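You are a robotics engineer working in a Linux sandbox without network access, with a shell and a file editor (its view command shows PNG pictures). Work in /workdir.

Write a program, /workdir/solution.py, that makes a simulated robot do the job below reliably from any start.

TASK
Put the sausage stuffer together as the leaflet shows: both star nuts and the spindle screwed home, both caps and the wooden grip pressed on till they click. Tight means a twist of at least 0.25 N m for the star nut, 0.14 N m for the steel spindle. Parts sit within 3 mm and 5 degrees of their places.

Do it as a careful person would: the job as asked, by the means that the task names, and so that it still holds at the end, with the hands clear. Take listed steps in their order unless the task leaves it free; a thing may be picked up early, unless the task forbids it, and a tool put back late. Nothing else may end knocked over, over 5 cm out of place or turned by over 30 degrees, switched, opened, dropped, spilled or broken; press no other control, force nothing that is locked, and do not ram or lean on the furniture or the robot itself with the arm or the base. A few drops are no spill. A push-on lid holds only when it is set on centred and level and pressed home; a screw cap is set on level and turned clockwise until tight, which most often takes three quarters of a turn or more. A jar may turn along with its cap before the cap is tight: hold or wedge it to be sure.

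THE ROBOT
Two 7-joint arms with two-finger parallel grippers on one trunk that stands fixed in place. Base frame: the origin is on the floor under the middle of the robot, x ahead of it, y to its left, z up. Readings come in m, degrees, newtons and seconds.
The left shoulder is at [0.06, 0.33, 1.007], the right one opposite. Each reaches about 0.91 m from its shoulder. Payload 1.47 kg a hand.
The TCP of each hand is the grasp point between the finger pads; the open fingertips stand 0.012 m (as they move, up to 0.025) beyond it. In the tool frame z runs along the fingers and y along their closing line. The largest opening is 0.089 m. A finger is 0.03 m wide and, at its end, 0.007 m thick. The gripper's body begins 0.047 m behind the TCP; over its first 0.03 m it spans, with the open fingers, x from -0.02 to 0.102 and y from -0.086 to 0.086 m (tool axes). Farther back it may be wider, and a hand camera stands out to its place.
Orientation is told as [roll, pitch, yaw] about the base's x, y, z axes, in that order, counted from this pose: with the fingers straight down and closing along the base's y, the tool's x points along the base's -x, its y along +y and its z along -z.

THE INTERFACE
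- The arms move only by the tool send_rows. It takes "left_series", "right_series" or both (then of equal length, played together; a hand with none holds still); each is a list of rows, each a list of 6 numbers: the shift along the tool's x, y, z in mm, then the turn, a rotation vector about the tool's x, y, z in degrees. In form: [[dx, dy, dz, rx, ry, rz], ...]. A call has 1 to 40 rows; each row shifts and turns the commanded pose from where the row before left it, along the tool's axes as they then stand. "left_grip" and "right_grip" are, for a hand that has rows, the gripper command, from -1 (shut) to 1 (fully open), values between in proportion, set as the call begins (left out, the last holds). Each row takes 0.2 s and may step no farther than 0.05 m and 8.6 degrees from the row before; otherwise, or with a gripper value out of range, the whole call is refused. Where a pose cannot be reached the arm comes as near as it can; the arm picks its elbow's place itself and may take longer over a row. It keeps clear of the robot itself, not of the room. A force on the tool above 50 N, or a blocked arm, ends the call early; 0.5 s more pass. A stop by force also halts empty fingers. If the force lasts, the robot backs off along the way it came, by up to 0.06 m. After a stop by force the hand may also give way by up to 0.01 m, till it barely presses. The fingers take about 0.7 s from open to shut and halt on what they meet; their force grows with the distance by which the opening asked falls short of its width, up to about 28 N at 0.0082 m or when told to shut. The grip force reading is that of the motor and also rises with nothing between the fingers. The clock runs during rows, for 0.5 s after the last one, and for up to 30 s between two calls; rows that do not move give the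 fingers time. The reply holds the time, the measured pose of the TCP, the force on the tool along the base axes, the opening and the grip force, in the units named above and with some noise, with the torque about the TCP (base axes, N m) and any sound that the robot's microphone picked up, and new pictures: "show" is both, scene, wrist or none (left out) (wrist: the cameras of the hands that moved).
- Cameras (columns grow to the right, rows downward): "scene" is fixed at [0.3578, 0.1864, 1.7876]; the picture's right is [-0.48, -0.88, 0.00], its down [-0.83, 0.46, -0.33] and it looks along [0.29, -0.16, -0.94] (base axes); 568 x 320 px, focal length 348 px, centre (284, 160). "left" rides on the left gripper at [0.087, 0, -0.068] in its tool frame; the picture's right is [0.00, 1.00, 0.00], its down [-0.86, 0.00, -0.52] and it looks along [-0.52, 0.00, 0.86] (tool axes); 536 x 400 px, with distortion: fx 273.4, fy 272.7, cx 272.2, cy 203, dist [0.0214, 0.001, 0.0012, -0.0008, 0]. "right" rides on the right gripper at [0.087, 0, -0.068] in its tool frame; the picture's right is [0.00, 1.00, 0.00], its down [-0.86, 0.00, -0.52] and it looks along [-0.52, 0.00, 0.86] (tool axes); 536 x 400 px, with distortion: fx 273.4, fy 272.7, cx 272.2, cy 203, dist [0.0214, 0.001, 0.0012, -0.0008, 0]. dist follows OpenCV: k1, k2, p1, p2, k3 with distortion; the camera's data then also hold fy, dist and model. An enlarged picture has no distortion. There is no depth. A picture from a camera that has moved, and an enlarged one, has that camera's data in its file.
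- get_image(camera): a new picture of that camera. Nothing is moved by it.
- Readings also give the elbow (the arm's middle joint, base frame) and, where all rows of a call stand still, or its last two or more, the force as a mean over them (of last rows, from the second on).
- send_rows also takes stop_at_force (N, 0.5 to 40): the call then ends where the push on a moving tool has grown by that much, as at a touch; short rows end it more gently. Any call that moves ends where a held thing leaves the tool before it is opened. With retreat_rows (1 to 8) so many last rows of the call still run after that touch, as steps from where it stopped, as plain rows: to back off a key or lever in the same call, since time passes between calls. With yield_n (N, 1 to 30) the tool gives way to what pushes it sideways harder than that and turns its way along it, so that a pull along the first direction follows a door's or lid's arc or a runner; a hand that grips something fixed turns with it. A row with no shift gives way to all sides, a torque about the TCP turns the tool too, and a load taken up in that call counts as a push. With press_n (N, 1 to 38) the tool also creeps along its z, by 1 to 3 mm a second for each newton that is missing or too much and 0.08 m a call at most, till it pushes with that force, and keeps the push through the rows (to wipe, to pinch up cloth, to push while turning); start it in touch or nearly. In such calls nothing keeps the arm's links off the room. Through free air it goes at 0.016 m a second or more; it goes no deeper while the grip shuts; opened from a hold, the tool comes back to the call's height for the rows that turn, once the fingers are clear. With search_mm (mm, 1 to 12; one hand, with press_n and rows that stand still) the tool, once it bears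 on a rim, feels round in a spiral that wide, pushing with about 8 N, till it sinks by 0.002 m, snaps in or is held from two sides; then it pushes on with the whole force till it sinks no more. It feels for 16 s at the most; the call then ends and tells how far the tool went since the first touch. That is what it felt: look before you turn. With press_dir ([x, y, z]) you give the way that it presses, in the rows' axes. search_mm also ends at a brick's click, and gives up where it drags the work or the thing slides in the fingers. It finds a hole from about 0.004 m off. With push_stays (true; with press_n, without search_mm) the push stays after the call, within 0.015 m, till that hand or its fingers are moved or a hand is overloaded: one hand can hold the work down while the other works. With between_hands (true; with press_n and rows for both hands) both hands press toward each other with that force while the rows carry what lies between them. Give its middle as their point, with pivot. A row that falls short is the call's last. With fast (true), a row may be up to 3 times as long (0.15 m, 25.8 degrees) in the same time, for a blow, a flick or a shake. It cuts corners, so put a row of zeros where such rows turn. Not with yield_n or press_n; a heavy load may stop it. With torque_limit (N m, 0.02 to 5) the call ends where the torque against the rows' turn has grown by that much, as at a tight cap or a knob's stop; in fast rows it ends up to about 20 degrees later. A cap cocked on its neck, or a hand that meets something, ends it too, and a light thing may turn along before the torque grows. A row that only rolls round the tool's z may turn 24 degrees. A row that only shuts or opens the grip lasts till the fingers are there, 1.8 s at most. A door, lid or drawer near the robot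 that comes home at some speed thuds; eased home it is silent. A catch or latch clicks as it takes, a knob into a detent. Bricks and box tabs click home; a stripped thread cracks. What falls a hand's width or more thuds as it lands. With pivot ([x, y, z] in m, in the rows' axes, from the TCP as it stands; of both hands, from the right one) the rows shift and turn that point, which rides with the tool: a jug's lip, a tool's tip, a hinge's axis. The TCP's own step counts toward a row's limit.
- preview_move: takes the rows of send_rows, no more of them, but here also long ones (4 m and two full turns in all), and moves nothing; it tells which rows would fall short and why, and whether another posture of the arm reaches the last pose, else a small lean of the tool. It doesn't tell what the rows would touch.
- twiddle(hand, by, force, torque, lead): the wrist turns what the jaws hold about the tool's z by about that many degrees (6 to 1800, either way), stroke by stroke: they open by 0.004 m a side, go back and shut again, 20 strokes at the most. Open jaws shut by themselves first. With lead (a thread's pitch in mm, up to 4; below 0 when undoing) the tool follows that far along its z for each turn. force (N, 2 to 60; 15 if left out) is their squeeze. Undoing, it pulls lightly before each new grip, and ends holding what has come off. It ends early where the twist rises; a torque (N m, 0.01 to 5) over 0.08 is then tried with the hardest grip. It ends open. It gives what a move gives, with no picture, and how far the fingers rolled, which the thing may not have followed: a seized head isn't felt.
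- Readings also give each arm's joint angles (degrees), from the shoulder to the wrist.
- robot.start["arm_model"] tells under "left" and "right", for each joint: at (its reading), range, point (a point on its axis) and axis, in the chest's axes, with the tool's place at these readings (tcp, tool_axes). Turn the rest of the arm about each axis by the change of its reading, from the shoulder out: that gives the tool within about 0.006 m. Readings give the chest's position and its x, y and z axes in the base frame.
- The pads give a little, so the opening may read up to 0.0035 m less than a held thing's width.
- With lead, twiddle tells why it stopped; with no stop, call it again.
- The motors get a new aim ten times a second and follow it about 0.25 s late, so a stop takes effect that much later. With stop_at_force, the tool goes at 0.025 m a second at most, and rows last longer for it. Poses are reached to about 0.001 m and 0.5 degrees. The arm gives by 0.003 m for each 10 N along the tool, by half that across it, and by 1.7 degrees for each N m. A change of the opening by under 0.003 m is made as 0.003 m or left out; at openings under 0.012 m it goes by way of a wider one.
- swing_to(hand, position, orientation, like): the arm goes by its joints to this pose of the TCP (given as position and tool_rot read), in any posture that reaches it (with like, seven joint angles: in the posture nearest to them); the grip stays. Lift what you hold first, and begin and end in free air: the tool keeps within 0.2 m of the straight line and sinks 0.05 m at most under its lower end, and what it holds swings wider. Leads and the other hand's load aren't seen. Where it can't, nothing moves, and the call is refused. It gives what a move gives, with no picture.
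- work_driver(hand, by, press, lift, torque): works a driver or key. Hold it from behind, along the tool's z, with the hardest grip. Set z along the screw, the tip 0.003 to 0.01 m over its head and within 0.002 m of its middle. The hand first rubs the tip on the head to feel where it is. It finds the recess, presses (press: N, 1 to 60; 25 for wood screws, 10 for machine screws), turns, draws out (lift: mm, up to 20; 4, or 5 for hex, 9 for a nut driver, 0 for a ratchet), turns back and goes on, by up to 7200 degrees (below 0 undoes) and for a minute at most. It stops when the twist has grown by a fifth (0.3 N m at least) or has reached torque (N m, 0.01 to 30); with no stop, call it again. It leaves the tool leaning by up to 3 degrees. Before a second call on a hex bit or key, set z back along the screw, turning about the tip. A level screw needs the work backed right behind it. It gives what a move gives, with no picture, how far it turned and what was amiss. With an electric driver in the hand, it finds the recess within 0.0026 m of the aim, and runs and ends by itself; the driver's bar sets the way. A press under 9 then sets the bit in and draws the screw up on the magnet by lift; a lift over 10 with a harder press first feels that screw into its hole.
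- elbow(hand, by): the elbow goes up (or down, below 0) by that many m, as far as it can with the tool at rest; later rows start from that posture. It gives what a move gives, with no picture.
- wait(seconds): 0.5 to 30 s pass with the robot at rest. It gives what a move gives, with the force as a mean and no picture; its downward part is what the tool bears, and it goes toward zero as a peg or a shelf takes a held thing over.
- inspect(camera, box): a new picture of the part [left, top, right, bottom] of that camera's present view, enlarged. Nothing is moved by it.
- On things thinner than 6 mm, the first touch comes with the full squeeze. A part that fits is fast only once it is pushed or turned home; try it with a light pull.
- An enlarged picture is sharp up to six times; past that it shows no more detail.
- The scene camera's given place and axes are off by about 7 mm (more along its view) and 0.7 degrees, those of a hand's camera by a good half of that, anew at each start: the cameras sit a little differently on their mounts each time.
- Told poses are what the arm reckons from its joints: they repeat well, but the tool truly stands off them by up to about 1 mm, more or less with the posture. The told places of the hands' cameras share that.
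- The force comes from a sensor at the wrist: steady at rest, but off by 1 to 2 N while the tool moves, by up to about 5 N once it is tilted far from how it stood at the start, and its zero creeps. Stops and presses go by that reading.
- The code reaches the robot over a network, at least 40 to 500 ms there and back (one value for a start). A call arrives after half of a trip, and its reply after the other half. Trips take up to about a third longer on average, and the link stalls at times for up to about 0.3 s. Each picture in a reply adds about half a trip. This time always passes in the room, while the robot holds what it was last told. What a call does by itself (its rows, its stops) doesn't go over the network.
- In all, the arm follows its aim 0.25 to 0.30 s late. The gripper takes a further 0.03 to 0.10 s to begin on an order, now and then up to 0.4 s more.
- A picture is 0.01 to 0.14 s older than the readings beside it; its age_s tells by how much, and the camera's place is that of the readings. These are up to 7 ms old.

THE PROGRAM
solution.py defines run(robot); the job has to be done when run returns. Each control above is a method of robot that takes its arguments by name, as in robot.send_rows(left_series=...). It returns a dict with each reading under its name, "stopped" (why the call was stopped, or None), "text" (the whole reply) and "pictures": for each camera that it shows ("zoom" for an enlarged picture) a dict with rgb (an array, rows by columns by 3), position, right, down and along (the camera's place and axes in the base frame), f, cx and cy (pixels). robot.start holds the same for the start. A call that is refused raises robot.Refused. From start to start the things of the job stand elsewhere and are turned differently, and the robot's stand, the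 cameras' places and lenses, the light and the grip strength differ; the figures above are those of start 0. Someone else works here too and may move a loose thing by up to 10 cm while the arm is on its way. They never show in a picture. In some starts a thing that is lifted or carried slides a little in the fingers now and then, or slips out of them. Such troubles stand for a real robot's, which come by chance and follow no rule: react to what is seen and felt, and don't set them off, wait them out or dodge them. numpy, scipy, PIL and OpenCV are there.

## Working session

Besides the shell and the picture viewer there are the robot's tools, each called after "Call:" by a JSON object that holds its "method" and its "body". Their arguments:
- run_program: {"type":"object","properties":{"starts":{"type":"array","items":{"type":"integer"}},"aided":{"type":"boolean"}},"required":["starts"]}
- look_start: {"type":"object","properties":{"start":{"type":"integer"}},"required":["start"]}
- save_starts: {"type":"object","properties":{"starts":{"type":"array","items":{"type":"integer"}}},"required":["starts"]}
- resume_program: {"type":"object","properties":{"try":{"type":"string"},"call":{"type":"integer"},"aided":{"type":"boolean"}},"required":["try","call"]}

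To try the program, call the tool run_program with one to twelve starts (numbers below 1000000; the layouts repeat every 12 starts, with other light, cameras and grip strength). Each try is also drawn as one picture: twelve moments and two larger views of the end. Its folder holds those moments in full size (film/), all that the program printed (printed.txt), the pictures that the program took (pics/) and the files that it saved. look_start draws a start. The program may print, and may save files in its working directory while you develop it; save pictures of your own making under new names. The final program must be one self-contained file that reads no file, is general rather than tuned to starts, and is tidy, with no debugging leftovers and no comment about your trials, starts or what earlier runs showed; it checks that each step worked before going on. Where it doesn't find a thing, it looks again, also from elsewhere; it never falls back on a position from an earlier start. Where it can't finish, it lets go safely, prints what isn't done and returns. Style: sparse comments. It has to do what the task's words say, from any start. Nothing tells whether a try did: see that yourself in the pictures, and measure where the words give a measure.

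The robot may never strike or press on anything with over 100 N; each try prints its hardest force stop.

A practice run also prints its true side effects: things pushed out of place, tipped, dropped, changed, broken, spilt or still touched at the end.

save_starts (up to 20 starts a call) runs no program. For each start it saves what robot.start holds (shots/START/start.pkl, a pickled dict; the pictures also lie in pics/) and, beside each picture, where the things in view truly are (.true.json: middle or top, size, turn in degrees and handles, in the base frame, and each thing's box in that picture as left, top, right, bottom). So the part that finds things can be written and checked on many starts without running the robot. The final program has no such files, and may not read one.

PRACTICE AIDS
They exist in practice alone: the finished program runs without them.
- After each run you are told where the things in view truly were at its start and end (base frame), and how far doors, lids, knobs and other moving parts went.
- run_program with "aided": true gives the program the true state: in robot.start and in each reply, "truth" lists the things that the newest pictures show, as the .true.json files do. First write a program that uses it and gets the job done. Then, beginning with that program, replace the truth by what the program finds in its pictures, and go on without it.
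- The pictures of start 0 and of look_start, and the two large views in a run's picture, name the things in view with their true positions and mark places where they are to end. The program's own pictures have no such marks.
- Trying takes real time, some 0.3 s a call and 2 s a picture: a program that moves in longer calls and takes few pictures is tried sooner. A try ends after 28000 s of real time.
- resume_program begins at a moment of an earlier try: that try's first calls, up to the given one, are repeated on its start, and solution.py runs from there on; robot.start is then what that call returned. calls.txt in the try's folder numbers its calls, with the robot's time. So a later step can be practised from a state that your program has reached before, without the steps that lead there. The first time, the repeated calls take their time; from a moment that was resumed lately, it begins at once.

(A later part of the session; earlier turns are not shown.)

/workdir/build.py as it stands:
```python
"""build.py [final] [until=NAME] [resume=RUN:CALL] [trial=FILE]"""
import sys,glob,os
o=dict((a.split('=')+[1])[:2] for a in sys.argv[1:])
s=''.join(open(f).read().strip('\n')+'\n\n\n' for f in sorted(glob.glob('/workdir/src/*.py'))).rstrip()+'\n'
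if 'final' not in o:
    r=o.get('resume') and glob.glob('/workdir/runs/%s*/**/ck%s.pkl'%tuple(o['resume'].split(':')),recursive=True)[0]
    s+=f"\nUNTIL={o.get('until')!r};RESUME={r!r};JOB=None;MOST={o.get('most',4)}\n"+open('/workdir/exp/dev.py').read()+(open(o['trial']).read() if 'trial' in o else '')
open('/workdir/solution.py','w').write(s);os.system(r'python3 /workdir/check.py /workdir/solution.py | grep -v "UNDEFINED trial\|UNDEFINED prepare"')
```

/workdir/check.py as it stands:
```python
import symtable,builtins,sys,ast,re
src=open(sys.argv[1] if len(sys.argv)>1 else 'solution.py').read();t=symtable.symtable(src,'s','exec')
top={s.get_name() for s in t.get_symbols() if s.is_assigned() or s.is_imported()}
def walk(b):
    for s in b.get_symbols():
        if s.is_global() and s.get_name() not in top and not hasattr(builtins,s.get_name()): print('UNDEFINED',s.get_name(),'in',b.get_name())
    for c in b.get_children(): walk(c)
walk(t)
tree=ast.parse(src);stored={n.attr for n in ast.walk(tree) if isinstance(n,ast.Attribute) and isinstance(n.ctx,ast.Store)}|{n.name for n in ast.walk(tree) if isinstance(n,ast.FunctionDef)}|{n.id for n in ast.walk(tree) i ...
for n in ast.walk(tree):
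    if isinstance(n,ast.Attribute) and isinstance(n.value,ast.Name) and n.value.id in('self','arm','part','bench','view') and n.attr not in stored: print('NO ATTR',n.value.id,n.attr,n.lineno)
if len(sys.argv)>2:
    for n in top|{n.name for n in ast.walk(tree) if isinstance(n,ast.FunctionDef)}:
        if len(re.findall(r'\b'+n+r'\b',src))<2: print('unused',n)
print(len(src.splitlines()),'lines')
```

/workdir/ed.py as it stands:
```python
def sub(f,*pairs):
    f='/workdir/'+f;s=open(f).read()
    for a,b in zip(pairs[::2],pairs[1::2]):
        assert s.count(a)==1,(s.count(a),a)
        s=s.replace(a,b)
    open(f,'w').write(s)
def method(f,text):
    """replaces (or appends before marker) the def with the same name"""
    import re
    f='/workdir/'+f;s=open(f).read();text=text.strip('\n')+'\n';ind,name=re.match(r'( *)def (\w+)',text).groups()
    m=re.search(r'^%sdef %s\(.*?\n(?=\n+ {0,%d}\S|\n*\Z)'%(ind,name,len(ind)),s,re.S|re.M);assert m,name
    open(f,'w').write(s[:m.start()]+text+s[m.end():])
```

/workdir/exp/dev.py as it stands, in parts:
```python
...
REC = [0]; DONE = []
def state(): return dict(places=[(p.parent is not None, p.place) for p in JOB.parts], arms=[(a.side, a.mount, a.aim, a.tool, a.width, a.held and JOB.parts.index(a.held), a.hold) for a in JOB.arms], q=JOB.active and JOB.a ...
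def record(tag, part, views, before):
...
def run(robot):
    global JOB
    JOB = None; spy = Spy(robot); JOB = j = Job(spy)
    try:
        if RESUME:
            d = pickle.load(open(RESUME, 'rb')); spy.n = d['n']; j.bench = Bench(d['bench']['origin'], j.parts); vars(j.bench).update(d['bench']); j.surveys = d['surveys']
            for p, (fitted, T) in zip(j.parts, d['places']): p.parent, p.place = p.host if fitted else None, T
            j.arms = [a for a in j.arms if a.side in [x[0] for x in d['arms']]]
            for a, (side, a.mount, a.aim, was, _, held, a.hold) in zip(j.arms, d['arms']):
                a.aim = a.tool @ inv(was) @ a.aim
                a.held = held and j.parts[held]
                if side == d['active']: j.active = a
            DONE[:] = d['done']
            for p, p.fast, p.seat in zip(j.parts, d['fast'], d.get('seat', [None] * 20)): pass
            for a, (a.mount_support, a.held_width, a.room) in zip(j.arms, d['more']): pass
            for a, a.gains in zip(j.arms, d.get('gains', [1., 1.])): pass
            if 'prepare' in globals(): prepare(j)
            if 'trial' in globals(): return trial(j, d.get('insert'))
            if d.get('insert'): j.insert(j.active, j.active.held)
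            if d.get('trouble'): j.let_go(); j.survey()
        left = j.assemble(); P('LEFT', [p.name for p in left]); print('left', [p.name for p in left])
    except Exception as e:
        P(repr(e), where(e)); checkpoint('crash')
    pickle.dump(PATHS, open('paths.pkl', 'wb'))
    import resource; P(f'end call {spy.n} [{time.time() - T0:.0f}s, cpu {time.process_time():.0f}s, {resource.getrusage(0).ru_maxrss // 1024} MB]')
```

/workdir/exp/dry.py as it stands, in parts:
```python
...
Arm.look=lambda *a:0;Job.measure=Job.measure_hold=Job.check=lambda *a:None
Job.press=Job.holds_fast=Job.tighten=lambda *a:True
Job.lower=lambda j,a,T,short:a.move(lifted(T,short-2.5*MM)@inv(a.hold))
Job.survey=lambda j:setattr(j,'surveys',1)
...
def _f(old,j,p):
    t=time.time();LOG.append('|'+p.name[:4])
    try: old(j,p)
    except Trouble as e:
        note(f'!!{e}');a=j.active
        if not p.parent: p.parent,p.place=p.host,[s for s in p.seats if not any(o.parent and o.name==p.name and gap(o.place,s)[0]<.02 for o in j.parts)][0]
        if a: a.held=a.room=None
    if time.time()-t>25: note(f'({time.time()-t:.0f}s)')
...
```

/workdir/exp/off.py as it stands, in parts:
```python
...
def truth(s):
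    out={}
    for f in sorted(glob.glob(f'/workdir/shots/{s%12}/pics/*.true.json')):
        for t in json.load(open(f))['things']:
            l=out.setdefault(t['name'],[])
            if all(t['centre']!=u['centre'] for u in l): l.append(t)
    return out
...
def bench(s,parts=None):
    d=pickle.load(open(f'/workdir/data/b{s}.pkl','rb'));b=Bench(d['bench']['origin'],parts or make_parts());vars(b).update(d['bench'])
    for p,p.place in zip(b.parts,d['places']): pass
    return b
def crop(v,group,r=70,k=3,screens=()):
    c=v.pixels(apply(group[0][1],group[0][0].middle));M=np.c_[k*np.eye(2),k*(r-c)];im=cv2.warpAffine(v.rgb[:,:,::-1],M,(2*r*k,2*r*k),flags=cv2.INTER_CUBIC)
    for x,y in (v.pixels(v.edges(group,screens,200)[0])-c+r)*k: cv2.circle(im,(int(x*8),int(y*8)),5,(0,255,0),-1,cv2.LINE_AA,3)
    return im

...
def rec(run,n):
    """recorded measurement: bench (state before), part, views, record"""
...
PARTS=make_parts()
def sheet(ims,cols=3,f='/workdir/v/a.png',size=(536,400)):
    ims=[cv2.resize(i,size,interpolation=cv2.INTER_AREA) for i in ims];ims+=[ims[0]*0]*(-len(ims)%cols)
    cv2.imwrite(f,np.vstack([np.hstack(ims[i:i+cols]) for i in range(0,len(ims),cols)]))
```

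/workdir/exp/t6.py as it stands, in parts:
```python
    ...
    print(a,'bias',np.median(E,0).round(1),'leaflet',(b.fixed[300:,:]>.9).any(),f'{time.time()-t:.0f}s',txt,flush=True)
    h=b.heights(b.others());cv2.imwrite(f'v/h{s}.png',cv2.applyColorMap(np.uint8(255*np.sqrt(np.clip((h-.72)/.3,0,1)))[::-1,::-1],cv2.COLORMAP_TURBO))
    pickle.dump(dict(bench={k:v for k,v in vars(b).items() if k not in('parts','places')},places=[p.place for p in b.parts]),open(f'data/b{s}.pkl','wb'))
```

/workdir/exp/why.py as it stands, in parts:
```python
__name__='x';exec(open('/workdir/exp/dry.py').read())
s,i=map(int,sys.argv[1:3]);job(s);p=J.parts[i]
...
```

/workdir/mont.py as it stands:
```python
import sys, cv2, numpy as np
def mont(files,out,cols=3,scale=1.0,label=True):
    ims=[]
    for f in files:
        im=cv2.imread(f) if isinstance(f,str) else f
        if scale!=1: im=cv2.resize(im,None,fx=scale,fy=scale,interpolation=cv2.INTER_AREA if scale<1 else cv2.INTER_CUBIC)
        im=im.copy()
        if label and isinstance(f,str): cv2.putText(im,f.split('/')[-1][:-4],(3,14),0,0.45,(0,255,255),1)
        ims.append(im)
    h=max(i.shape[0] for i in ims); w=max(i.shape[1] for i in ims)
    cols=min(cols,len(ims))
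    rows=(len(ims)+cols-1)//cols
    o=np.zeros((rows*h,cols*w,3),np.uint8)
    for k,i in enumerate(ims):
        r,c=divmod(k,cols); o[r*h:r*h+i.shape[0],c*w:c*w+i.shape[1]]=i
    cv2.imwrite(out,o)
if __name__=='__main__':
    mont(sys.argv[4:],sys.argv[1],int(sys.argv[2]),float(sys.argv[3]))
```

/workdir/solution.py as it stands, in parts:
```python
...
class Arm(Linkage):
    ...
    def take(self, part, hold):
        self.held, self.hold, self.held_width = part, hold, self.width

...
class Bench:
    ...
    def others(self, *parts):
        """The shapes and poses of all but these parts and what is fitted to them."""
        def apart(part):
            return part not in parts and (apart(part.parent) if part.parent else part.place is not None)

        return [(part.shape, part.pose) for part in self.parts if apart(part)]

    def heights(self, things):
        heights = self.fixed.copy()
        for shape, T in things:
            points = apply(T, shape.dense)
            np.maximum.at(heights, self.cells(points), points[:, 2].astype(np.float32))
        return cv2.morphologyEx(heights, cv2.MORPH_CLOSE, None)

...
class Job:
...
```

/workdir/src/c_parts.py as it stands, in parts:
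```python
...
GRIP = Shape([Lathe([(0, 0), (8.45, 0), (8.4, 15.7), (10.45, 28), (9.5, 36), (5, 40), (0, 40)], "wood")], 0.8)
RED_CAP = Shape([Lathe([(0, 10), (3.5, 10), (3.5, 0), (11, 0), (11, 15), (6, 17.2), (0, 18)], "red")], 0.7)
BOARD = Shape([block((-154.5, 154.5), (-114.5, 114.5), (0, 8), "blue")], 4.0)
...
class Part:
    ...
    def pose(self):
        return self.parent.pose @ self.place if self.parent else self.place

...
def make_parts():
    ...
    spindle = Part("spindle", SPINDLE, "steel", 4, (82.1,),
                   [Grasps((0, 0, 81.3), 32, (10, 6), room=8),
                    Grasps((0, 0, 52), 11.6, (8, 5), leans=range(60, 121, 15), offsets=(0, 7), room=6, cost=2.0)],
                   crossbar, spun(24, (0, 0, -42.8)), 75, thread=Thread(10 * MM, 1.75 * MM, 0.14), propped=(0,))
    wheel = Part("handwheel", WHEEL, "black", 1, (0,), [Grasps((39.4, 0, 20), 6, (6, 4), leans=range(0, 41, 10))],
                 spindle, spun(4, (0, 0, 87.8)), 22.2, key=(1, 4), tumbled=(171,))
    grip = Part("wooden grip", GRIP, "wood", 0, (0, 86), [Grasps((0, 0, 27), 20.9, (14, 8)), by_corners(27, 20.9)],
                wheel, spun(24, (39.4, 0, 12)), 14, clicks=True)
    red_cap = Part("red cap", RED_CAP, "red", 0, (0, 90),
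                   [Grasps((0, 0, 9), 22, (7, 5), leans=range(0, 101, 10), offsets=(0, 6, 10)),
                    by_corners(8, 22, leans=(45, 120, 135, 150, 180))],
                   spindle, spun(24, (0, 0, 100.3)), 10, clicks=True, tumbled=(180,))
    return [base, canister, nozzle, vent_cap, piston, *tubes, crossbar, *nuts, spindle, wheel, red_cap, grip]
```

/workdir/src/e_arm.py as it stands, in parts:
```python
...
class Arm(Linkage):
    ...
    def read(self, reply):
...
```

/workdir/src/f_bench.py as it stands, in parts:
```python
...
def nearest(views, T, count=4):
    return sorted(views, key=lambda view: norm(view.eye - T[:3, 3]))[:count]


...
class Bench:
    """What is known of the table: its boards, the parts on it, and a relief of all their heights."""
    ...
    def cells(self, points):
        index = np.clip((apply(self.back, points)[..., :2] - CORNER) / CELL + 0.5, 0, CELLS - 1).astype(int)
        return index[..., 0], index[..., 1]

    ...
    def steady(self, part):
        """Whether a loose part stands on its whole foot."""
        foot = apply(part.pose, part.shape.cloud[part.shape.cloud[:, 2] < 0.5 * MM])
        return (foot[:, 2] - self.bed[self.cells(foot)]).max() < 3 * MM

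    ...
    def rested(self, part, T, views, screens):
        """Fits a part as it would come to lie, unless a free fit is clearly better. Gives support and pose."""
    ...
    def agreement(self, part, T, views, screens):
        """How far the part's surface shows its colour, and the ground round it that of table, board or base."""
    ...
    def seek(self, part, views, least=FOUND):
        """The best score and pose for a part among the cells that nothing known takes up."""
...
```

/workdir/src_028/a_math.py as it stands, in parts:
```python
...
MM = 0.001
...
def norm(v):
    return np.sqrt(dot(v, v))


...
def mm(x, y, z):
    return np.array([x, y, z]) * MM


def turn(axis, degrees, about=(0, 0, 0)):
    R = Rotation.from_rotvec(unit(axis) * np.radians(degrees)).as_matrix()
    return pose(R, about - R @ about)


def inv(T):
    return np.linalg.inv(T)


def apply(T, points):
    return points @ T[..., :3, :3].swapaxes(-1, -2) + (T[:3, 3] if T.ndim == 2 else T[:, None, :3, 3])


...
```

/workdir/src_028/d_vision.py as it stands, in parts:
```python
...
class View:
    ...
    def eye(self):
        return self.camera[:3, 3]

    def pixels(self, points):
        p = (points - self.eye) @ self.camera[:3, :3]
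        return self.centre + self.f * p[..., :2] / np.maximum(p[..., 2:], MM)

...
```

```bash
cd /workdir && export OMP_NUM_THREADS=1 OPENBLAS_NUM_THREADS=1 && python3 - <<'E'
from ed import *
sub('exp/t6.py','b.heights(b.others())','b.heights(b.others(),b.fixed)')
sub('exp/dry.py','Job.press=Job.holds_fast=Job.tighten=lambda *a:True','Job.holds_fast=Job.tighten=lambda *a:True\nJob.press=lambda j,a,t:(setattr(a,"clicked",True),30)[1]','if a: a.held=a.room=None','if a: a.take(None);a.room=None')
sub('exp/dev.py',"seat=[p.seat for p in JOB.parts],","seat=[p.seat for p in JOB.parts], upset=[p.upset for p in JOB.parts], handled=JOB.handled and JOB.parts.index(JOB.handled),",
"            for a, (a.mount_support,","            for p, p.upset in zip(j.parts, d.get('upset', [])): pass\n            j.handled = d.get('handled') and j.parts[d['handled']]\n            if d.get('trouble') and j.handled: j.handled.upset = True\n            for a, (a.mount_support,")
E
python3 build.py; python3 check.py solution.py x | head
(python3 exp/t6.py 027_start132 027_start133 027_start134 027_start135 028_start148 028_start149 > /tmp/t6a.txt 2>&1 &
python3 exp/t6.py 027_start138 028_start151 028_start152 028_start153 028_start154 027_start143 > /tmp/t6b.txt 2>&1; wait); cat /tmp/t6a.txt /tmp/t6b.txt
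```

```text
1974 lines
UNDEFINED prepare in run
UNDEFINED trial in run
unused __getattr__
1974 lines
027_start132 bias [-0.2 -0.2 -0. ] leaflet True 35s  base .51; cani .42/.29; nozz .44; vent .40/.18; pist .50; tube .51/.18; tube .52/.18; cros .51; star .43; star .41; spin .31/.24 <<[ 2.  -1.1 -0.1] tilt 82/82 yaw -70>>; hand .46; red  .33 <<[ 3.9  0.1 -0.1] tilt 90/86 yaw 169>>; wood .34;
027_start133 bias [-0.2  0.1 -0. ] leaflet True 37s  base .56; cani .45/.33; nozz .52; vent .43/.14; pist .54; tube .47; tube .47; cros .54; star .49; star .48; spin .30 <<[ 1.6  0.  -0.2] tilt 82/82 yaw -147>>; hand .52; red  .62; wood .34;
027_start134 bias [1.5 0.6 0. ] leaflet True 35s  base .40; cani .41/.29; nozz .55; vent .47; pist .46; tube .38/.16; tube .35/.19 <<[1.8 1.4 1.9] tilt 1/0 yaw 71>>; cros .44; star .41/.14; star .41/.14; spin .28/.17 <<[ 3.7 -0.5 -0.1] tilt 83/82 yaw -67>>; hand .54; red  .51; wood .33;
027_start135 bias [-0.3 -0.  -0.1] leaflet True 36s  base .59; cani .44/.35; nozz .56/.29; vent .59/.16; pist .55; tube .54/.16; tube .49/.16; cros .54; star .53; star .51; spin .42; hand .57; red  .39/.26 <<[ 1.8  3.1 -0.1] tilt 90/86 yaw -170>>; wood .34;
028_start148 bias [ 0.8  0.9 -0.1] leaflet True 37s  base .49; cani .42/.33; nozz .62/.19 <<[ 2.7  0.2 -0.4] tilt 0/0 yaw 165>>; vent .39; pist .47; tube .51/.23; tube .47/.23; cros .53; star .47; star .47; spin .36/.21; hand .50; red  .48; wood .31;
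028_start149 bias [ 1.7 -0.  -0.1] leaflet True 38s  base .51; cani .42/.31; nozz .55/.21 <<[ 1.5  0.3 -0.8] tilt 7/17 yaw 46>>; vent .39; pist .51; tube .47/.15; tube .47/.15; cros .48; star .46; star .45; spin .29; hand .48; red  .48; wood .24;
027_start138 bias [1.6 0.4 0. ] leaflet True 38s  base .38; cani .41/.26; nozz .53/.16; vent .48; pist .44; tube .43/.16; tube .37/.16; cros .39; star .39; star .35; spin .32; hand .50 <<[-0.2 -1.2 -0.1] tilt 0/0 yaw 0>>; red  .42; wood .33;
028_start151 bias [ 1.7  0.4 -0. ] leaflet True 34s  base .48; cani .40/.33; nozz .60; vent .43; pist .48; tube .46/.14; tube .43/.14; cros .44; star .42; star .38; spin .24/.13 <<[ 1.8  2.9 -0.1] tilt 83/82 yaw -111>>; hand .56; red  .27 <<[6.1 0.5 0. ] tilt 90/86 yaw -9>>; wood .28;
028_start152 bias [-0.3  0.1 -0. ] leaflet True 34s  base .47; cani .39/.29; nozz .41; vent .53/.18; pist .49; tube .49/.16; tube .52/.16; cros .45; star .46; star .46; spin .30/.18; hand .54; red  .53; wood .39/.16;
028_start153 bias [ 0.8  0.8 -0. ] leaflet True 38s  base .42; cani .43/.32; nozz .59; vent .41 <<[ 1.7  1.1 -0. ] tilt 0/0 yaw 62>>; pist .46; tube .36 <<[ 1.   0.8 -0. ] tilt 0/0 yaw 91>>; tube .35 <<[0.9 0.9 0. ] tilt 0/0 yaw 121>>; cros .46 <<[ 2.   1.1 -0. ] tilt 0/0 yaw -90>>; star .34; star .31; spin .21 <<[ 3.3 -0.9 -0.3] tilt 83/82 yaw -147>>; hand .54; red  .36; wood .32/.13;
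028_start154 bias [ 0.5 -0.5  0. ] leaflet True 35s  base .54; cani .44/.32; nozz .59; vent .48; pist .58; tube .55/.13; tube .51/.13; cros .54; star .52; star .51; spin .40/.19; hand .49; red  .54; wood .40;
027_start143 bias [ 0.2 -1.2 -0. ] leaflet True 37s  base .54; cani .44/.33; nozz .52/.18; vent .36; pist .55; tube .52; tube .47; cros .57; star .49; star .49; spin .28/.24 <<[ 2.  -1.6 -0.2] tilt 82/82 yaw -81>>; hand .42; red  .61; wood .37;
```

```bash
cd /workdir && export OMP_NUM_THREADS=1 OPENBLAS_NUM_THREADS=1 && (python3 exp/dry.py 0 1 2 3 4 5 > /tmp/d1.txt 2>&1 & 
cat > /tmp/a.py <<'E'
exec(open('/workdir/exp/off.py').read())
ims=[]
for a,s in (('027_start132',0),('027_start135',3),('028_start151',7)):
    f=sorted(glob.glob(f'/workdir/runs/{a}/r*_survey.pkl'))[0];_,_,vs,d=rec(0,f);b=bench(s);p=b.parts[12]
    print(truth(s)['red wheel cap'],apply(p.pose,p.shape.middle),p.pose[:3,2])
    for v in nearest(vs,p.pose,3): ims.append(crop(v,[(p.shape,p.pose)],30,7))
sheet(ims,3,size=(330,330))
E
python3 /tmp/a.py;  python3 exp/dry.py 6 7 8 9 10 11 > /tmp/d2.txt 2>&1; wait); cat /tmp/d1.txt /tmp/d2.txt
```

```text
[{'name': 'red wheel cap', 'centre': [0.529, -0.25, 0.731], 'size': [0.022, 0.022, 0.018], 'yaw': 92.0, 'tilt': 86, 'foot_top_z': [0.716, 0.746], 'box': [-8, 178, 10, 197]}] [ 0.53 -0.25  0.73] [ 0.99 -0.15 -0.  ]
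[{'name': 'red wheel cap', 'centre': [0.597, 0.146, 0.731], 'size': [0.022, 0.022, 0.018], 'yaw': 127.0, 'tilt': 86, 'foot_top_z': [0.716, 0.746], 'box': [57, 206, 75, 221]}] [0.6  0.15 0.73] [ 0.68  0.73 -0.  ]
[{'name': 'red wheel cap', 'centre': [0.527, -0.042, 0.731], 'size': [0.022, 0.022, 0.018], 'yaw': -89.0, 'tilt': 86, 'foot_top_z': [0.716, 0.746], 'box': [52, 140, 77, 159]}] [ 0.53 -0.04  0.73] [ 0.99 -0.15 -0.  ]
0 |cani l3.3 t15 in15 |nozz l2.7 t21 in15 |vent r0.2 t9 set0 r2.3 t15 in15 |pist r2.8 t30 in30 |tube r2.0 t30 swing in30 |tube r3.7 t50 in50 |cros l1.9 t20 swing in20 |star l1.1 t10 in10 l2.0 t20 x19 |star r1.5 t20 in20 r1.3 t20 x36 |spin r4.9 t22 in60 l4.2 t30 x36 |hand l0.4 t10 in10 |red  r14.8 t10 set10 r6.2 t10 in80 (68s) |wood r1.5 t30 in30 || sim 1308s cpu 105s
1 |cani l0.1 t0 in0 |nozz l3.7 t14 set21 l0.7 t6 in0 |vent l0.0 t0 set0 r4.6 t15 in15 |pist l1.0 t0 in0 |tube swing l2.0 t30 in30 |tube r2.0 t30 in30 |cros l1.7 t20 in20 |star l0.1 t0 swing in0 l0.5 t0 x13 |star l1.7 t13 in10 l1.8 t20 x19 |spin r5.3 t7 in75 l3.2 t15 swing x19 |hand l0.2 t10 in10 |red  l1.5 t10 in10 |wood l0.8 t15 in15 || sim 1209s cpu 51s
2 |cani l2.8 t15 in15 |nozz l0.7 t6 in1 |vent l0.1 t9 set0 r1.4 t0 in0 |pist l2.3 t30 in30 |tube r3.1 t40 in40 |tube l2.0 t30 in30 |cros l1.7 t20 in20 |star l1.3 t20 in20 l2.3 t30 x19 |star l2.5 t30 in30 l2.2 t30 x36 |spin r5.9 t8 in75 l5.2 t30 swing x19 |hand l0.4 t10 in10 |red  l2.4 t20 in20 |wood l0.7 t15 in15 || sim 1292s cpu 38s
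3 |cani l0.1 t0 in0 |nozz l0.9 t0 swing in0 |vent l0.2 t0 set0 l2.4 t15 in15 |pist l0.8 t0 in0 |tube l1.4 t0 in0 |tube l1.5 t0 in0 |cros swing l0.3 t0 in0 |star l0.0 t0 in0 l0.4 t0 x10 |star l0.1 t0 in0 l0.4 t0 x10 |spin l2.1 t15 in15 l2.7 t0 swing x10 |hand swing l0.4 t0 in0 |red  swing l10.0 t0 set0 l4.4 t10 in80 |wood l0.3 t0 in0 || sim 1033s cpu 67s
4 |cani l0.0 t0 in0 |nozz l0.4 t0 in0 |vent l0.0 t0 set0 r3.5 t0 l1.6 t0 in0 |pist l1.4 t0 in0 |tube r1.7 t10 in10 |tube r2.0 t30 in30 |cros r1.2 t10 in10 |star l0.0 t0 in0 l0.3 t0 x10 |star l0.8 t10 in10 l2.3 t30 x19 |spin r5.1 t16 swing in60 l2.8 t0 x10 |hand l0.0 t0 in0 |red  swing l1.5 t10 in10 |wood l0.7 t15 in15 || sim 1157s cpu 53s
5 |cani r3.3 t15 in15 |nozz r6.2 t38 set39 r0.8 t6 in0 |vent r0.0 t0 set0 r1.7 t0 in0 |pist r0.6 t0 in0 |tube r1.5 t0 in0 |tube r1.5 t0 in0 |cros r0.6 t0 in0 |star r0.7 t10 in10 r0.3 t0 x10 |star r5.2 t37 in40 r0.3 t0 swing x10 |spin r5.6 t37 in45 r2.7 t0 x10 |hand r1.0 t20 in20 |red  r0.6 t0 swing in0 |wood swing r1.5 t30 in30 || sim 1019s cpu 53s
6 |cani l0.0 t0 in0 |nozz l1.7 t9 in15 |vent l0.0 t0 set0 r1.9 t15 in15 |pist l0.6 t0 in0 |tube r1.7 t10 in10 |tube l2.0 t30 in30 |cros r1.6 t10 in10 |star l1.5 t13 swing in10 l0.3 t0 x10 |star r3.4 t40 in40 l1.3 t20 x19 |spin r5.1 t16 in60 l2.8 t0 x10 |hand l0.0 t0 in0 |red  r2.4 t20 in20 |wood r0.7 t15 in15 || sim 1117s cpu 47s
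7 |cani l0.2 t5 in5 |nozz l4.9 t5 !SHORT(travel) swing in15 |vent l0.0 t0 set0 r1.5 t0 in0 |pist l1.8 t10 in10 |tube r2.0 t30 in30 |tube l2.0 t30 in30 |cros l1.3 t10 in10 |star l0.6 t10 in10 l1.3 t20 x19 |star r1.4 t20 in20 l1.6 t20 x19 |spin r5.8 t23 in60 l4.0 t15 x19 |hand l0.2 t10 in10 |red  l13.0 t10 set10 r5.7 t10 in80 (70s) |wood l1.4 t30 in30 || sim 1270s cpu 110s
8 |cani l0.0 t0 in0 |nozz l5.0 t16 in15 |vent l0.0 t0 set0 r1.7 t0 in0 |pist l0.7 t0 in0 |tube l2.0 t30 in30 |tube l3.2 t40 in40 |cros l1.7 t20 in20 |star swing l0.6 t10 in10 l0.4 t0 x10 |star l1.5 t12 in10 l0.6 t10 x19 |spin r12.6 t8 set11 l4.8 t22 in60 l2.5 t0 x13 (40s) |hand l0.0 t0 in0 |red  l1.9 t10 in10 |wood r1.0 t15 in15 || sim 1272s cpu 79s
9 |cani l0.1 t0 in0 |nozz l0.9 t0 in0 |vent l0.0 t0 set0 r1.8 t15 in15 |pist l0.7 t0 in0 |tube r2.0 t30 in30 |tube l2.0 t30 in30 |cros r2.6 t30 in30 |star swing l0.8 t3 in0 l0.5 t0 x10 |star l0.6 t10 in10 l1.5 t20 x19 |spin r6.5 t7 in90 l3.1 t15 x19 |hand l0.1 t0 in0 |red  swing l2.3 t20 in20 |wood r1.9 t30 in30 || sim 1188s cpu 41s
10 |cani l0.0 t0 in0 |nozz l0.4 t0 in0 |vent l0.0 t0 set0 r2.2 t15 in15 |pist l1.0 t0 in0 |tube r2.0 t30 in30 |tube l3.2 t40 in40 |cros l1.7 t20 in20 |star r1.0 t10 in10 l0.7 t10 x19 |star l0.0 t0 in0 l0.4 t0 x10 |spin r5.6 t16 swing in60 l2.6 t0 x13 |hand l0.0 t0 in0 |red  l0.7 t0 in0 |wood r1.2 t15 in15 || sim 1196s cpu 47s
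11 |cani l0.2 t0 in0 |nozz l3.4 t21 in15 |vent l0.8 t20 set20 l1.5 t0 in0 |pist l0.7 t0 in0 |tube swing l1.4 t0 in0 |tube l1.6 t0 in0 |cros l0.3 t0 in0 |star l0.0 t0 in0 l0.3 t0 x10 |star l0.1 t0 swing in0 l0.5 t0 x10 |spin l5.9 t8 in90 l2.7 t0 x10 |hand l0.4 t10 in10 |red  l0.6 t0 swing in0 |wood l0.3 t0 in0 || sim 1014s cpu 58s
```

View /workdir/v/a.png

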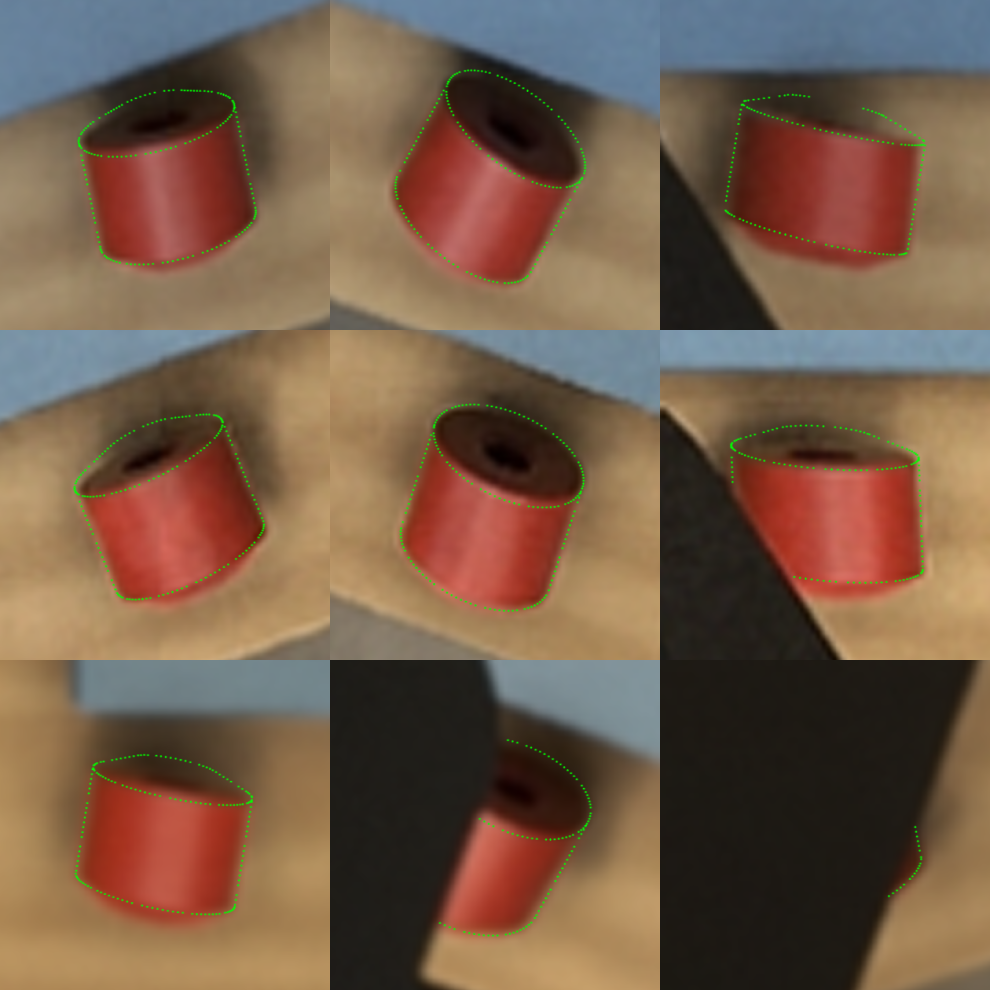

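```bash
cd /workdir && export OMP_NUM_THREADS=1 OPENBLAS_NUM_THREADS=1 && grep -n "red cap" runs/027_start132/out.txt runs/028_start151/out.txt | head -30; cat > /tmp/a.py <<'E'
exec(open('/workdir/exp/off.py').read())
ims=[]
_r=Bench.rated
def rated(b,p,T,*a):
    r=_r(b,p,T,*a);print('   ',T[:3,2],'->',r[1][:3,2],round(r[0],3));return r
Bench.rated=rated
for a,s in (('027_start132',0),('027_start135',3),('028_start151',7)):
    f=sorted(glob.glob(f'/workdir/runs/{a}/r*_survey.pkl'))[0];_,_,vs,d=rec(0,f);b=bench(s);p=b.parts[12]
    print(a);b.seek(p,vs);T=p.pose
    F=turn(Z,180,apply(T,mm(0,0,7.5)))@T
    for S in (T,F):
        print(b.rested(p,S,nearest(vs,S),b.others(p))[0],b.agreement(p,S,nearest(vs,S),b.others(p)))
        sc,S=b.rated(p,S,nearest(vs,S),b.others(p))
    for v in nearest(vs,p.pose,3): ims.append(crop(v,[(p.shape,S)],30,7))
sheet(ims,3,size=(330,330))
E
python3 /tmp/a.py
```

```text
runs/027_start132/out.txt:180:== ck 901 fit red cap [2542s]
runs/027_start132/out.txt:181:  see red cap r115 0.31 [0. 0. 0.] err [ 0.5  0.6 -0.1] tilt 90.0/86 yaw -99.8/92
runs/027_start132/out.txt:182:  see red cap r116 0.38 [-14.7   2.2   0.4] err [ 3.5 -0.  -0.5] tilt 95.0/86 yaw 137.8/92
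runs/027_start132/out.txt:183: pick red cap right cost 13.3 tilt 5 call 908
runs/027_start132/out.txt:184:  see red cap r117 0.34 [-0.6 -0.2 -0.5] err [ 2.9 -0.3 -0.9] tilt 94.7/86 yaw 149.2/92
runs/027_start132/out.txt:185:  see red cap r118 0.40 [ 0.2  0.2 -0.1] err [ 3.1 -0.1 -1. ] tilt 94.6/86 yaw 156.7/92
runs/027_start132/out.txt:190:  see red cap r121 0.30 [0. 0. 0.] err [ 1.  -0.7 -0. ] tilt 90.0/86 yaw 60.0/71
runs/027_start132/out.txt:191:  see red cap r122 0.31 [14.1 -7.1 -1.4] err [-0.4  1.1 -0.4] tilt 83.4/86 yaw 131.9/71
runs/027_start132/out.txt:192: pick red cap right cost 4.9 tilt 3 call 943
runs/027_start132/out.txt:193:  see red cap r123 0.38 [ 0.6 -1.2  0.3] err [ 0.2 -0.1 -0.5] tilt 85.6/86 yaw 128.4/71
runs/027_start132/out.txt:195:  see red cap r124 0.41 [-0.   0.   0.1] err [ 0.2 -0.  -0.4] tilt 85.8/86 yaw 94.6/71
runs/027_start132/out.txt:200:== ck 970 insert red cap [2712s]
runs/027_start132/out.txt:203: over red cap r129 views 1 sup 0.55 dz 0.2 err [-0.7 -1.8 -0.8] tilt 0.0/0 yaw 45.8/40
runs/028_start151/out.txt:146:== ck 900 fit red cap [2117s]
runs/028_start151/out.txt:147:  see red cap r81 0.55 0.55 [-2.4 -0.7 -0.8] err [0.6 0.3 0.1] tilt 84.2/86 yaw -150.2/-89
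runs/028_start151/out.txt:148: pick red cap right cost 5.2 tilt 4 call 906
runs/028_start151/out.txt:149:  see red cap r82 0.53 0.52 [ 0.3  0.2 -0. ] err [0.3 0.5 0.1] tilt 84.2/86 yaw -150.2/-89
runs/028_start151/out.txt:154:== ck 936 insert red cap [2157s]
runs/028_start151/out.txt:157: over red cap r86 views 1 sup 0.78 dz 1.5 err [ 1.   0.3 -0.7] tilt 0.1/0 yaw 56.0/-149
027_start132
    [ 0.99 -0.1   0.  ] -> [ 0.99 -0.15 -0.  ] 0.335
    [-0.99  0.1   0.  ] -> [-0.98  0.18  0.  ] 0.321
    [0. 0. 1.] -> [-0.34  0.04  0.94] 0.26
    [0.19 0.98 0.  ] -> [ 0.31  0.95 -0.  ] 0.202
    [-0.89  0.45  0.  ] -> [-0.98  0.18  0.  ] 0.32
    [-0.19 -0.98  0.  ] -> [-0.33 -0.94  0.01] 0.209
0.5002266729153557 0.66758895
    [ 0.99 -0.15 -0.  ] -> [ 0.99 -0.15 -0.  ] 0.333
0.483225521303664 0.65143645
    [-0.99  0.15 -0.  ] -> [-0.98  0.18  0.  ] 0.322
027_start135
    [-0.64 -0.77  0.  ] -> [-0.68 -0.73  0.  ] 0.386
    [0.64 0.77 0.  ] -> [ 0.68  0.73 -0.  ] 0.388
    [0. 0. 1.] -> [-0.  0.  1.] 0.284
    [ 0.82 -0.57  0.  ] -> [ 0.81 -0.55  0.2 ] 0.258
    [-0.57  0.82  0.  ] -> [-0.55  0.83  0.  ] 0.246
    [-0.82  0.57  0.  ] -> [-0.76  0.62 -0.2 ] 0.24
0.5604390237428906 0.6942728
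    [ 0.68  0.73 -0.  ] -> [ 0.68  0.73 -0.  ] 0.385
0.5156683347124965 0.7306559
    [-0.68 -0.73 -0.  ] -> [-0.68 -0.73  0.  ] 0.382
028_start151
    [-1.    0.08  0.  ] -> [-0.99  0.16  0.  ] 0.268
    [ 1.   -0.08  0.  ] -> [ 0.99 -0.15 -0.  ] 0.274
    [0. 0. 1.] -> [ 0. -0.  1.] 0.212
    [-0.9   0.43  0.  ] -> [-0.99  0.16  0.  ] 0.266
    [0.17 0.99 0.  ] -> [0.12 0.99 0.  ] 0.161
    [-0.17 -0.99  0.  ] -> [-0.4  -0.92 -0.  ] 0.185
0.4224799820562646 0.6473346
    [ 0.99 -0.15 -0.  ] -> [ 0.99 -0.15 -0.  ] 0.275
0.4177680659947212 0.63688207
    [-0.99  0.15 -0.  ] -> [-0.99  0.16  0.  ] 0.268
```

```bash
cd /workdir && export OMP_NUM_THREADS=1 OPENBLAS_NUM_THREADS=1 && cat > /tmp/a.py <<'E'
exec(open('/workdir/exp/off.py').read())
ims=[]
for a,n in (('027_start132',116),('027_start132',122),('028_start151',81),('028_start151',82)):
    b,p,vs,d=rec(a,n);T=d['after']['places'][12][1]
    F=turn(Z,180,apply(T,mm(0,0,7.5)))@T
    for S in (T,F):
        sup,S=b.rested(p,S,vs,b.others(p));print(a,n,len(vs),S[:3,2],round(sup,3),b.agreement(p,S,vs,b.others(p)))
    for v in vs[:2]:
        c=v.pixels(apply(T,p.shape.middle));r=v.f*.02/norm(v.eye-T[:3,3]);k=150/r
        ims.append(cv2.warpAffine(v.rgb[:,:,::-1],np.c_[k*np.eye(2),k*(r-c)],(300,300),flags=cv2.INTER_CUBIC))
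sheet(ims,4,size=(300,300))
E
python3 /tmp/a.py
```

```text
027_start132 116 2 [ 0.99 -0.14 -0.09] 0.614 0.66655225
027_start132 116 2 [-0.99  0.14  0.07] 0.597 0.7263099
027_start132 122 2 [-0.86  0.49  0.11] 0.55 0.70672506
027_start132 122 2 [ 0.88 -0.48  0.  ] 0.311 0.6918209
028_start151 81 2 [-0.98  0.16  0.1 ] 0.558 0.7196651
028_start151 81 2 [ 0.99 -0.13 -0.  ] 0.412 0.66851825
028_start151 82 2 [-0.98  0.15  0.08] 0.7 0.6594158
028_start151 82 2 [ 0.98 -0.16 -0.08] 0.601 0.6866009
```

View /workdir/v/a.png

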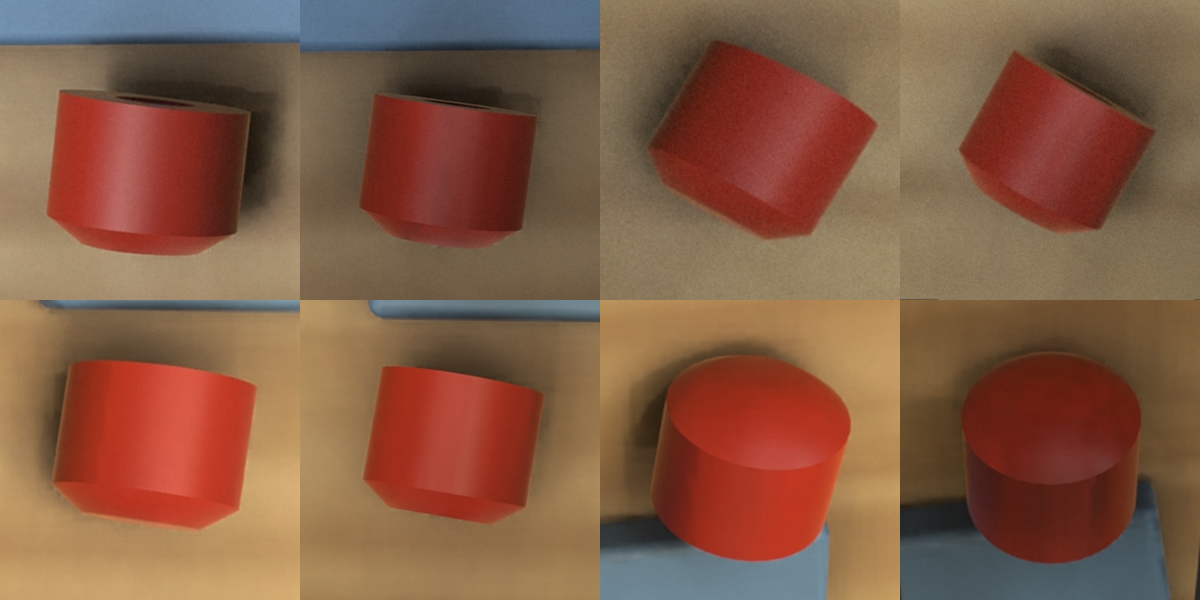

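```bash
cd /workdir && export OMP_NUM_THREADS=1 OPENBLAS_NUM_THREADS=1 && python3 - <<'E'
from ed import *
sub('src/c_parts.py','(11, 15), (6, 17.2), (0, 18)]','(11, 15), (7.3, 18), (0, 18)]','RED_CAP, "red", 0, (0, 90)','RED_CAP, "red", 0, (0, 86)')
E
cat > /tmp/a.py <<'E'
exec(open('/workdir/exp/off.py').read())
ims=[]
for a,n in (('027_start132',115),('027_start132',116),('027_start132',122),('028_start151',81),('028_start151',82)):
    b,p,vs,d=rec(a,n);T=d['after']['places'][12][1]
    F=turn(Z,180,apply(T,mm(0,0,8.5)))@T
    for S in (T,F):
        sup,S=b.rested(p,S,vs,b.others(p));print(a,n,len(vs),S[:3,2],round(sup,3),b.agreement(p,S,vs,b.others(p)))
_r=Bench.rated
def rated(b,p,T,*a):
    r=_r(b,p,T,*a);print('   ',T[:3,2],'->',r[1][:3,2],round(r[0],3));return r
Bench.rated=rated
for a,s in (('027_start132',0),('027_start135',3),('028_start151',7),('027_start139',7)):
    f=sorted(glob.glob(f'/workdir/runs/{a}/r*_survey.pkl'))[0];_,_,vs,d=rec(0,f);b=bench(s);p=b.parts[12]
    print(a);b.seek(p,vs)
E
python3 /tmp/a.py
```

```text
027_start132 115 1 [-0.99  0.15  0.07] 0.725 0.69740796
027_start132 115 1 [ 0.99 -0.12 -0.1 ] 0.36 0.71206194
027_start132 116 2 [ 0.98 -0.14 -0.1 ] 0.512 0.6376483
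027_start132 116 2 [-0.99  0.15  0.  ] 0.372 0.7242732
027_start132 122 2 [-0.87  0.49  0.07] 0.477 0.69723064
027_start132 122 2 [ 0.88 -0.48 -0.  ] 0.26 0.69891196
028_start151 81 2 [-0.99  0.15  0.05] 0.603 0.71820116
028_start151 81 2 [ 0.99 -0.14  0.  ] 0.315 0.71482736
028_start151 82 2 [-0.98  0.16  0.08] 0.567 0.68176746
028_start151 82 2 [ 0.98 -0.16 -0.08] 0.601 0.6967503
027_start132
    [-0.99  0.1   0.07] -> [-0.99  0.16  0.  ] 0.331
    [ 0.99 -0.1   0.07] -> [ 0.99 -0.14  0.  ] 0.273
    [0. 0. 1.] -> [-0.  0.  1.] 0.17
    [-0.19 -0.98  0.07] -> [-0.42 -0.91 -0.  ] 0.181
    [-0.89  0.45  0.07] -> [-0.99  0.17  0.  ] 0.329
    [0.37 0.93 0.07] -> [0.18 0.98 0.  ] 0.203
027_start135
    [-0.64 -0.77  0.07] -> [-0.68 -0.73  0.  ] 0.396
    [0.64 0.77 0.07] -> [0.68 0.73 0.  ] 0.348
    [0. 0. 1.] -> [-0.08  0.16  0.98] 0.262
    [ 0.82 -0.56  0.07] -> [ 0.65 -0.76  0.  ] 0.247
    [-0.71  0.71  0.07] -> [-0.74  0.67  0.01] 0.228
    [ 0.56 -0.82  0.07] -> [ 0.54 -0.84  0.  ] 0.242
028_start151
    [-0.99  0.08  0.07] -> [-0.99  0.15  0.  ] 0.278
    [ 0.99 -0.08  0.07] -> [ 0.99 -0.14  0.  ] 0.223
    [-0.9   0.43  0.07] -> [-0.99  0.15  0.  ] 0.281
    [0. 0. 1.] -> [-0. -0.  1.] 0.17
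    [-0.35 -0.94  0.07] -> [-0.43 -0.9  -0.  ] 0.182
    [0.17 0.98 0.07] -> [0.12 0.99 0.11] 0.181Traceback (most recent call last):
  File "/tmp/a.py", line 13, in <module>
    f=sorted(glob.glob(f'/workdir/runs/{a}/r*_survey.pkl'))[0];_,_,vs,d=rec(0,f);b=bench(s);p=b.parts[12]
      ~~~~~~~~~~~~~~~~~~~~~~~~~~~~~~~~~~~~~~~~~~~~~~~~~~~~~^^^
IndexError: list index out of range
```

```bash
cd /workdir && export OMP_NUM_THREADS=1 OPENBLAS_NUM_THREADS=1 && grep -c "pick piston" runs/02[78]*/out.txt; (python3 exp/t6.py 027_start132 027_start135 & python3 exp/t6.py 028_start151; wait) | cut -c1-400; cat > /tmp/a.py <<'E'
exec(open('/workdir/exp/off.py').read())
for s in range(12):
    b=bench(s,PARTS);p=b.parts[4];foot = apply(p.pose, p.shape.cloud[p.shape.cloud[:, 2] < 0.5 * MM]);d=foot[:, 2] - b.bed[b.cells(foot)]
    print(s,b.steady(p),(d>.003).mean(),p.pose[:3,3]*1e3,apply(inv(b.boards[0]),p.pose[:3,3])*1e3,apply(inv(b.boards[1]),p.pose[:3,3])*1e3)
E
python3 /tmp/a.py
```

```text
runs/027_start132/out.txt:2
runs/027_start133/out.txt:2
runs/027_start134/out.txt:3
runs/027_start135/out.txt:2
runs/027_start136/out.txt:0
runs/027_start137/out.txt:0
runs/027_start138/out.txt:2
runs/027_start139/out.txt:0
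runs/027_start140/out.txt:0
runs/027_start141/out.txt:0
runs/027_start142/out.txt:0
runs/027_start143/out.txt:2
runs/028_start148/out.txt:2
runs/028_start149/out.txt:2
runs/028_start151/out.txt:2
runs/028_start152/out.txt:2
runs/028_start153/out.txt:0
runs/028_start154/out.txt:2
028_start151 bias [ 1.7  0.4 -0. ] leaflet True 37s  base .48; cani .40/.33; nozz .60; vent .43; pist .48; tube .46/.14; tube .43/.14; cros .44; star .42; star .38; spin .24/.13 <<[ 1.8  2.9 -0.1] tilt 83/82 yaw -111>>; hand .56; red  .28 <<[ 3.   0.9 -0. ] tilt 90/86 yaw -11>>; wood .28;
027_start132 bias [-0.2 -0.2 -0. ] leaflet True 38s  base .51; cani .42/.29; nozz .44; vent .40/.18; pist .50; tube .51/.18; tube .52/.18; cros .51; star .43; star .41; spin .31/.24 <<[ 2.  -1.1 -0.1] tilt 82/82 yaw -70>>; hand .46; red  .33 <<[ 0.7  0.5 -0.1] tilt 90/86 yaw -11>>; wood .34;
027_start135 bias [-0.4 -0.  -0.1] leaflet True 37s  base .59; cani .44/.35; nozz .56/.29; vent .59/.16; pist .55; tube .54/.16; tube .49/.16; cros .54; star .53; star .51; spin .42; hand .57; red  .40 <<[-0.4  0.6 -0.1] tilt 90/86 yaw -173>>; wood .34;
0 False 0.6003649635036497 [559.07 188.28 725.94] [-423.45 -100.59    6.29] [ 165.82 -100.13    6.38]
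1 False 0.3193430656934307 [556.53 301.93 727.9 ] [-486.69 -103.14    8.02] [ 102.98 -102.99    8.15]
2 False 0.6459854014598541 [549.79 249.66 726.17] [-431.84 -112.03    5.93] [ 162.82 -109.23    6.33]
3 False 0.06386861313868614 [343.86 598.86 727.73] [-465.23    6.94    8.09] [124.89   6.85   8.04]
4 False 0.35766423357664234 [555.68 307.2  727.61] [-491.46 -105.11    7.63] [  98.69 -105.75    7.84]
5 False 0.30474452554744524 [ 630.78 -171.31  727.72] [-458.42  -94.38    7.48] [132.14 -93.23   7.99]
6 False 0.23357664233576642 [552.94 275.79 728.01] [-460.46 -108.97    7.91] [118.36 -96.17   8.09]
7 False 0.19343065693430658 [563.94 293.34 727.97] [-477.82  -97.91    8.07] [113.95 -95.1    8.13]
8 False 0.3722627737226277 [551.18 370.15 727.99] [-555.15 -108.29    8.09] [  34.57 -106.83    8.1 ]
9 False 0.45985401459854014 [570.45 257.97 728.04] [-446.2   -87.34    8.11] [145.11 -93.82   8.02]
10 False 0.029197080291970802 [617.23 281.88 727.8 ] [-467.29  -43.73    7.85] [121.2  -31.1    7.97]
11 False 0.043795620437956206 [273.29 543.01 727.81] [-477.03  -81.52    8.17] [113.36 -82.29   7.92]
```

```bash
cd /workdir && python3 build.py most=6 && cp -r src src_029
```

```text
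1974 lines
```

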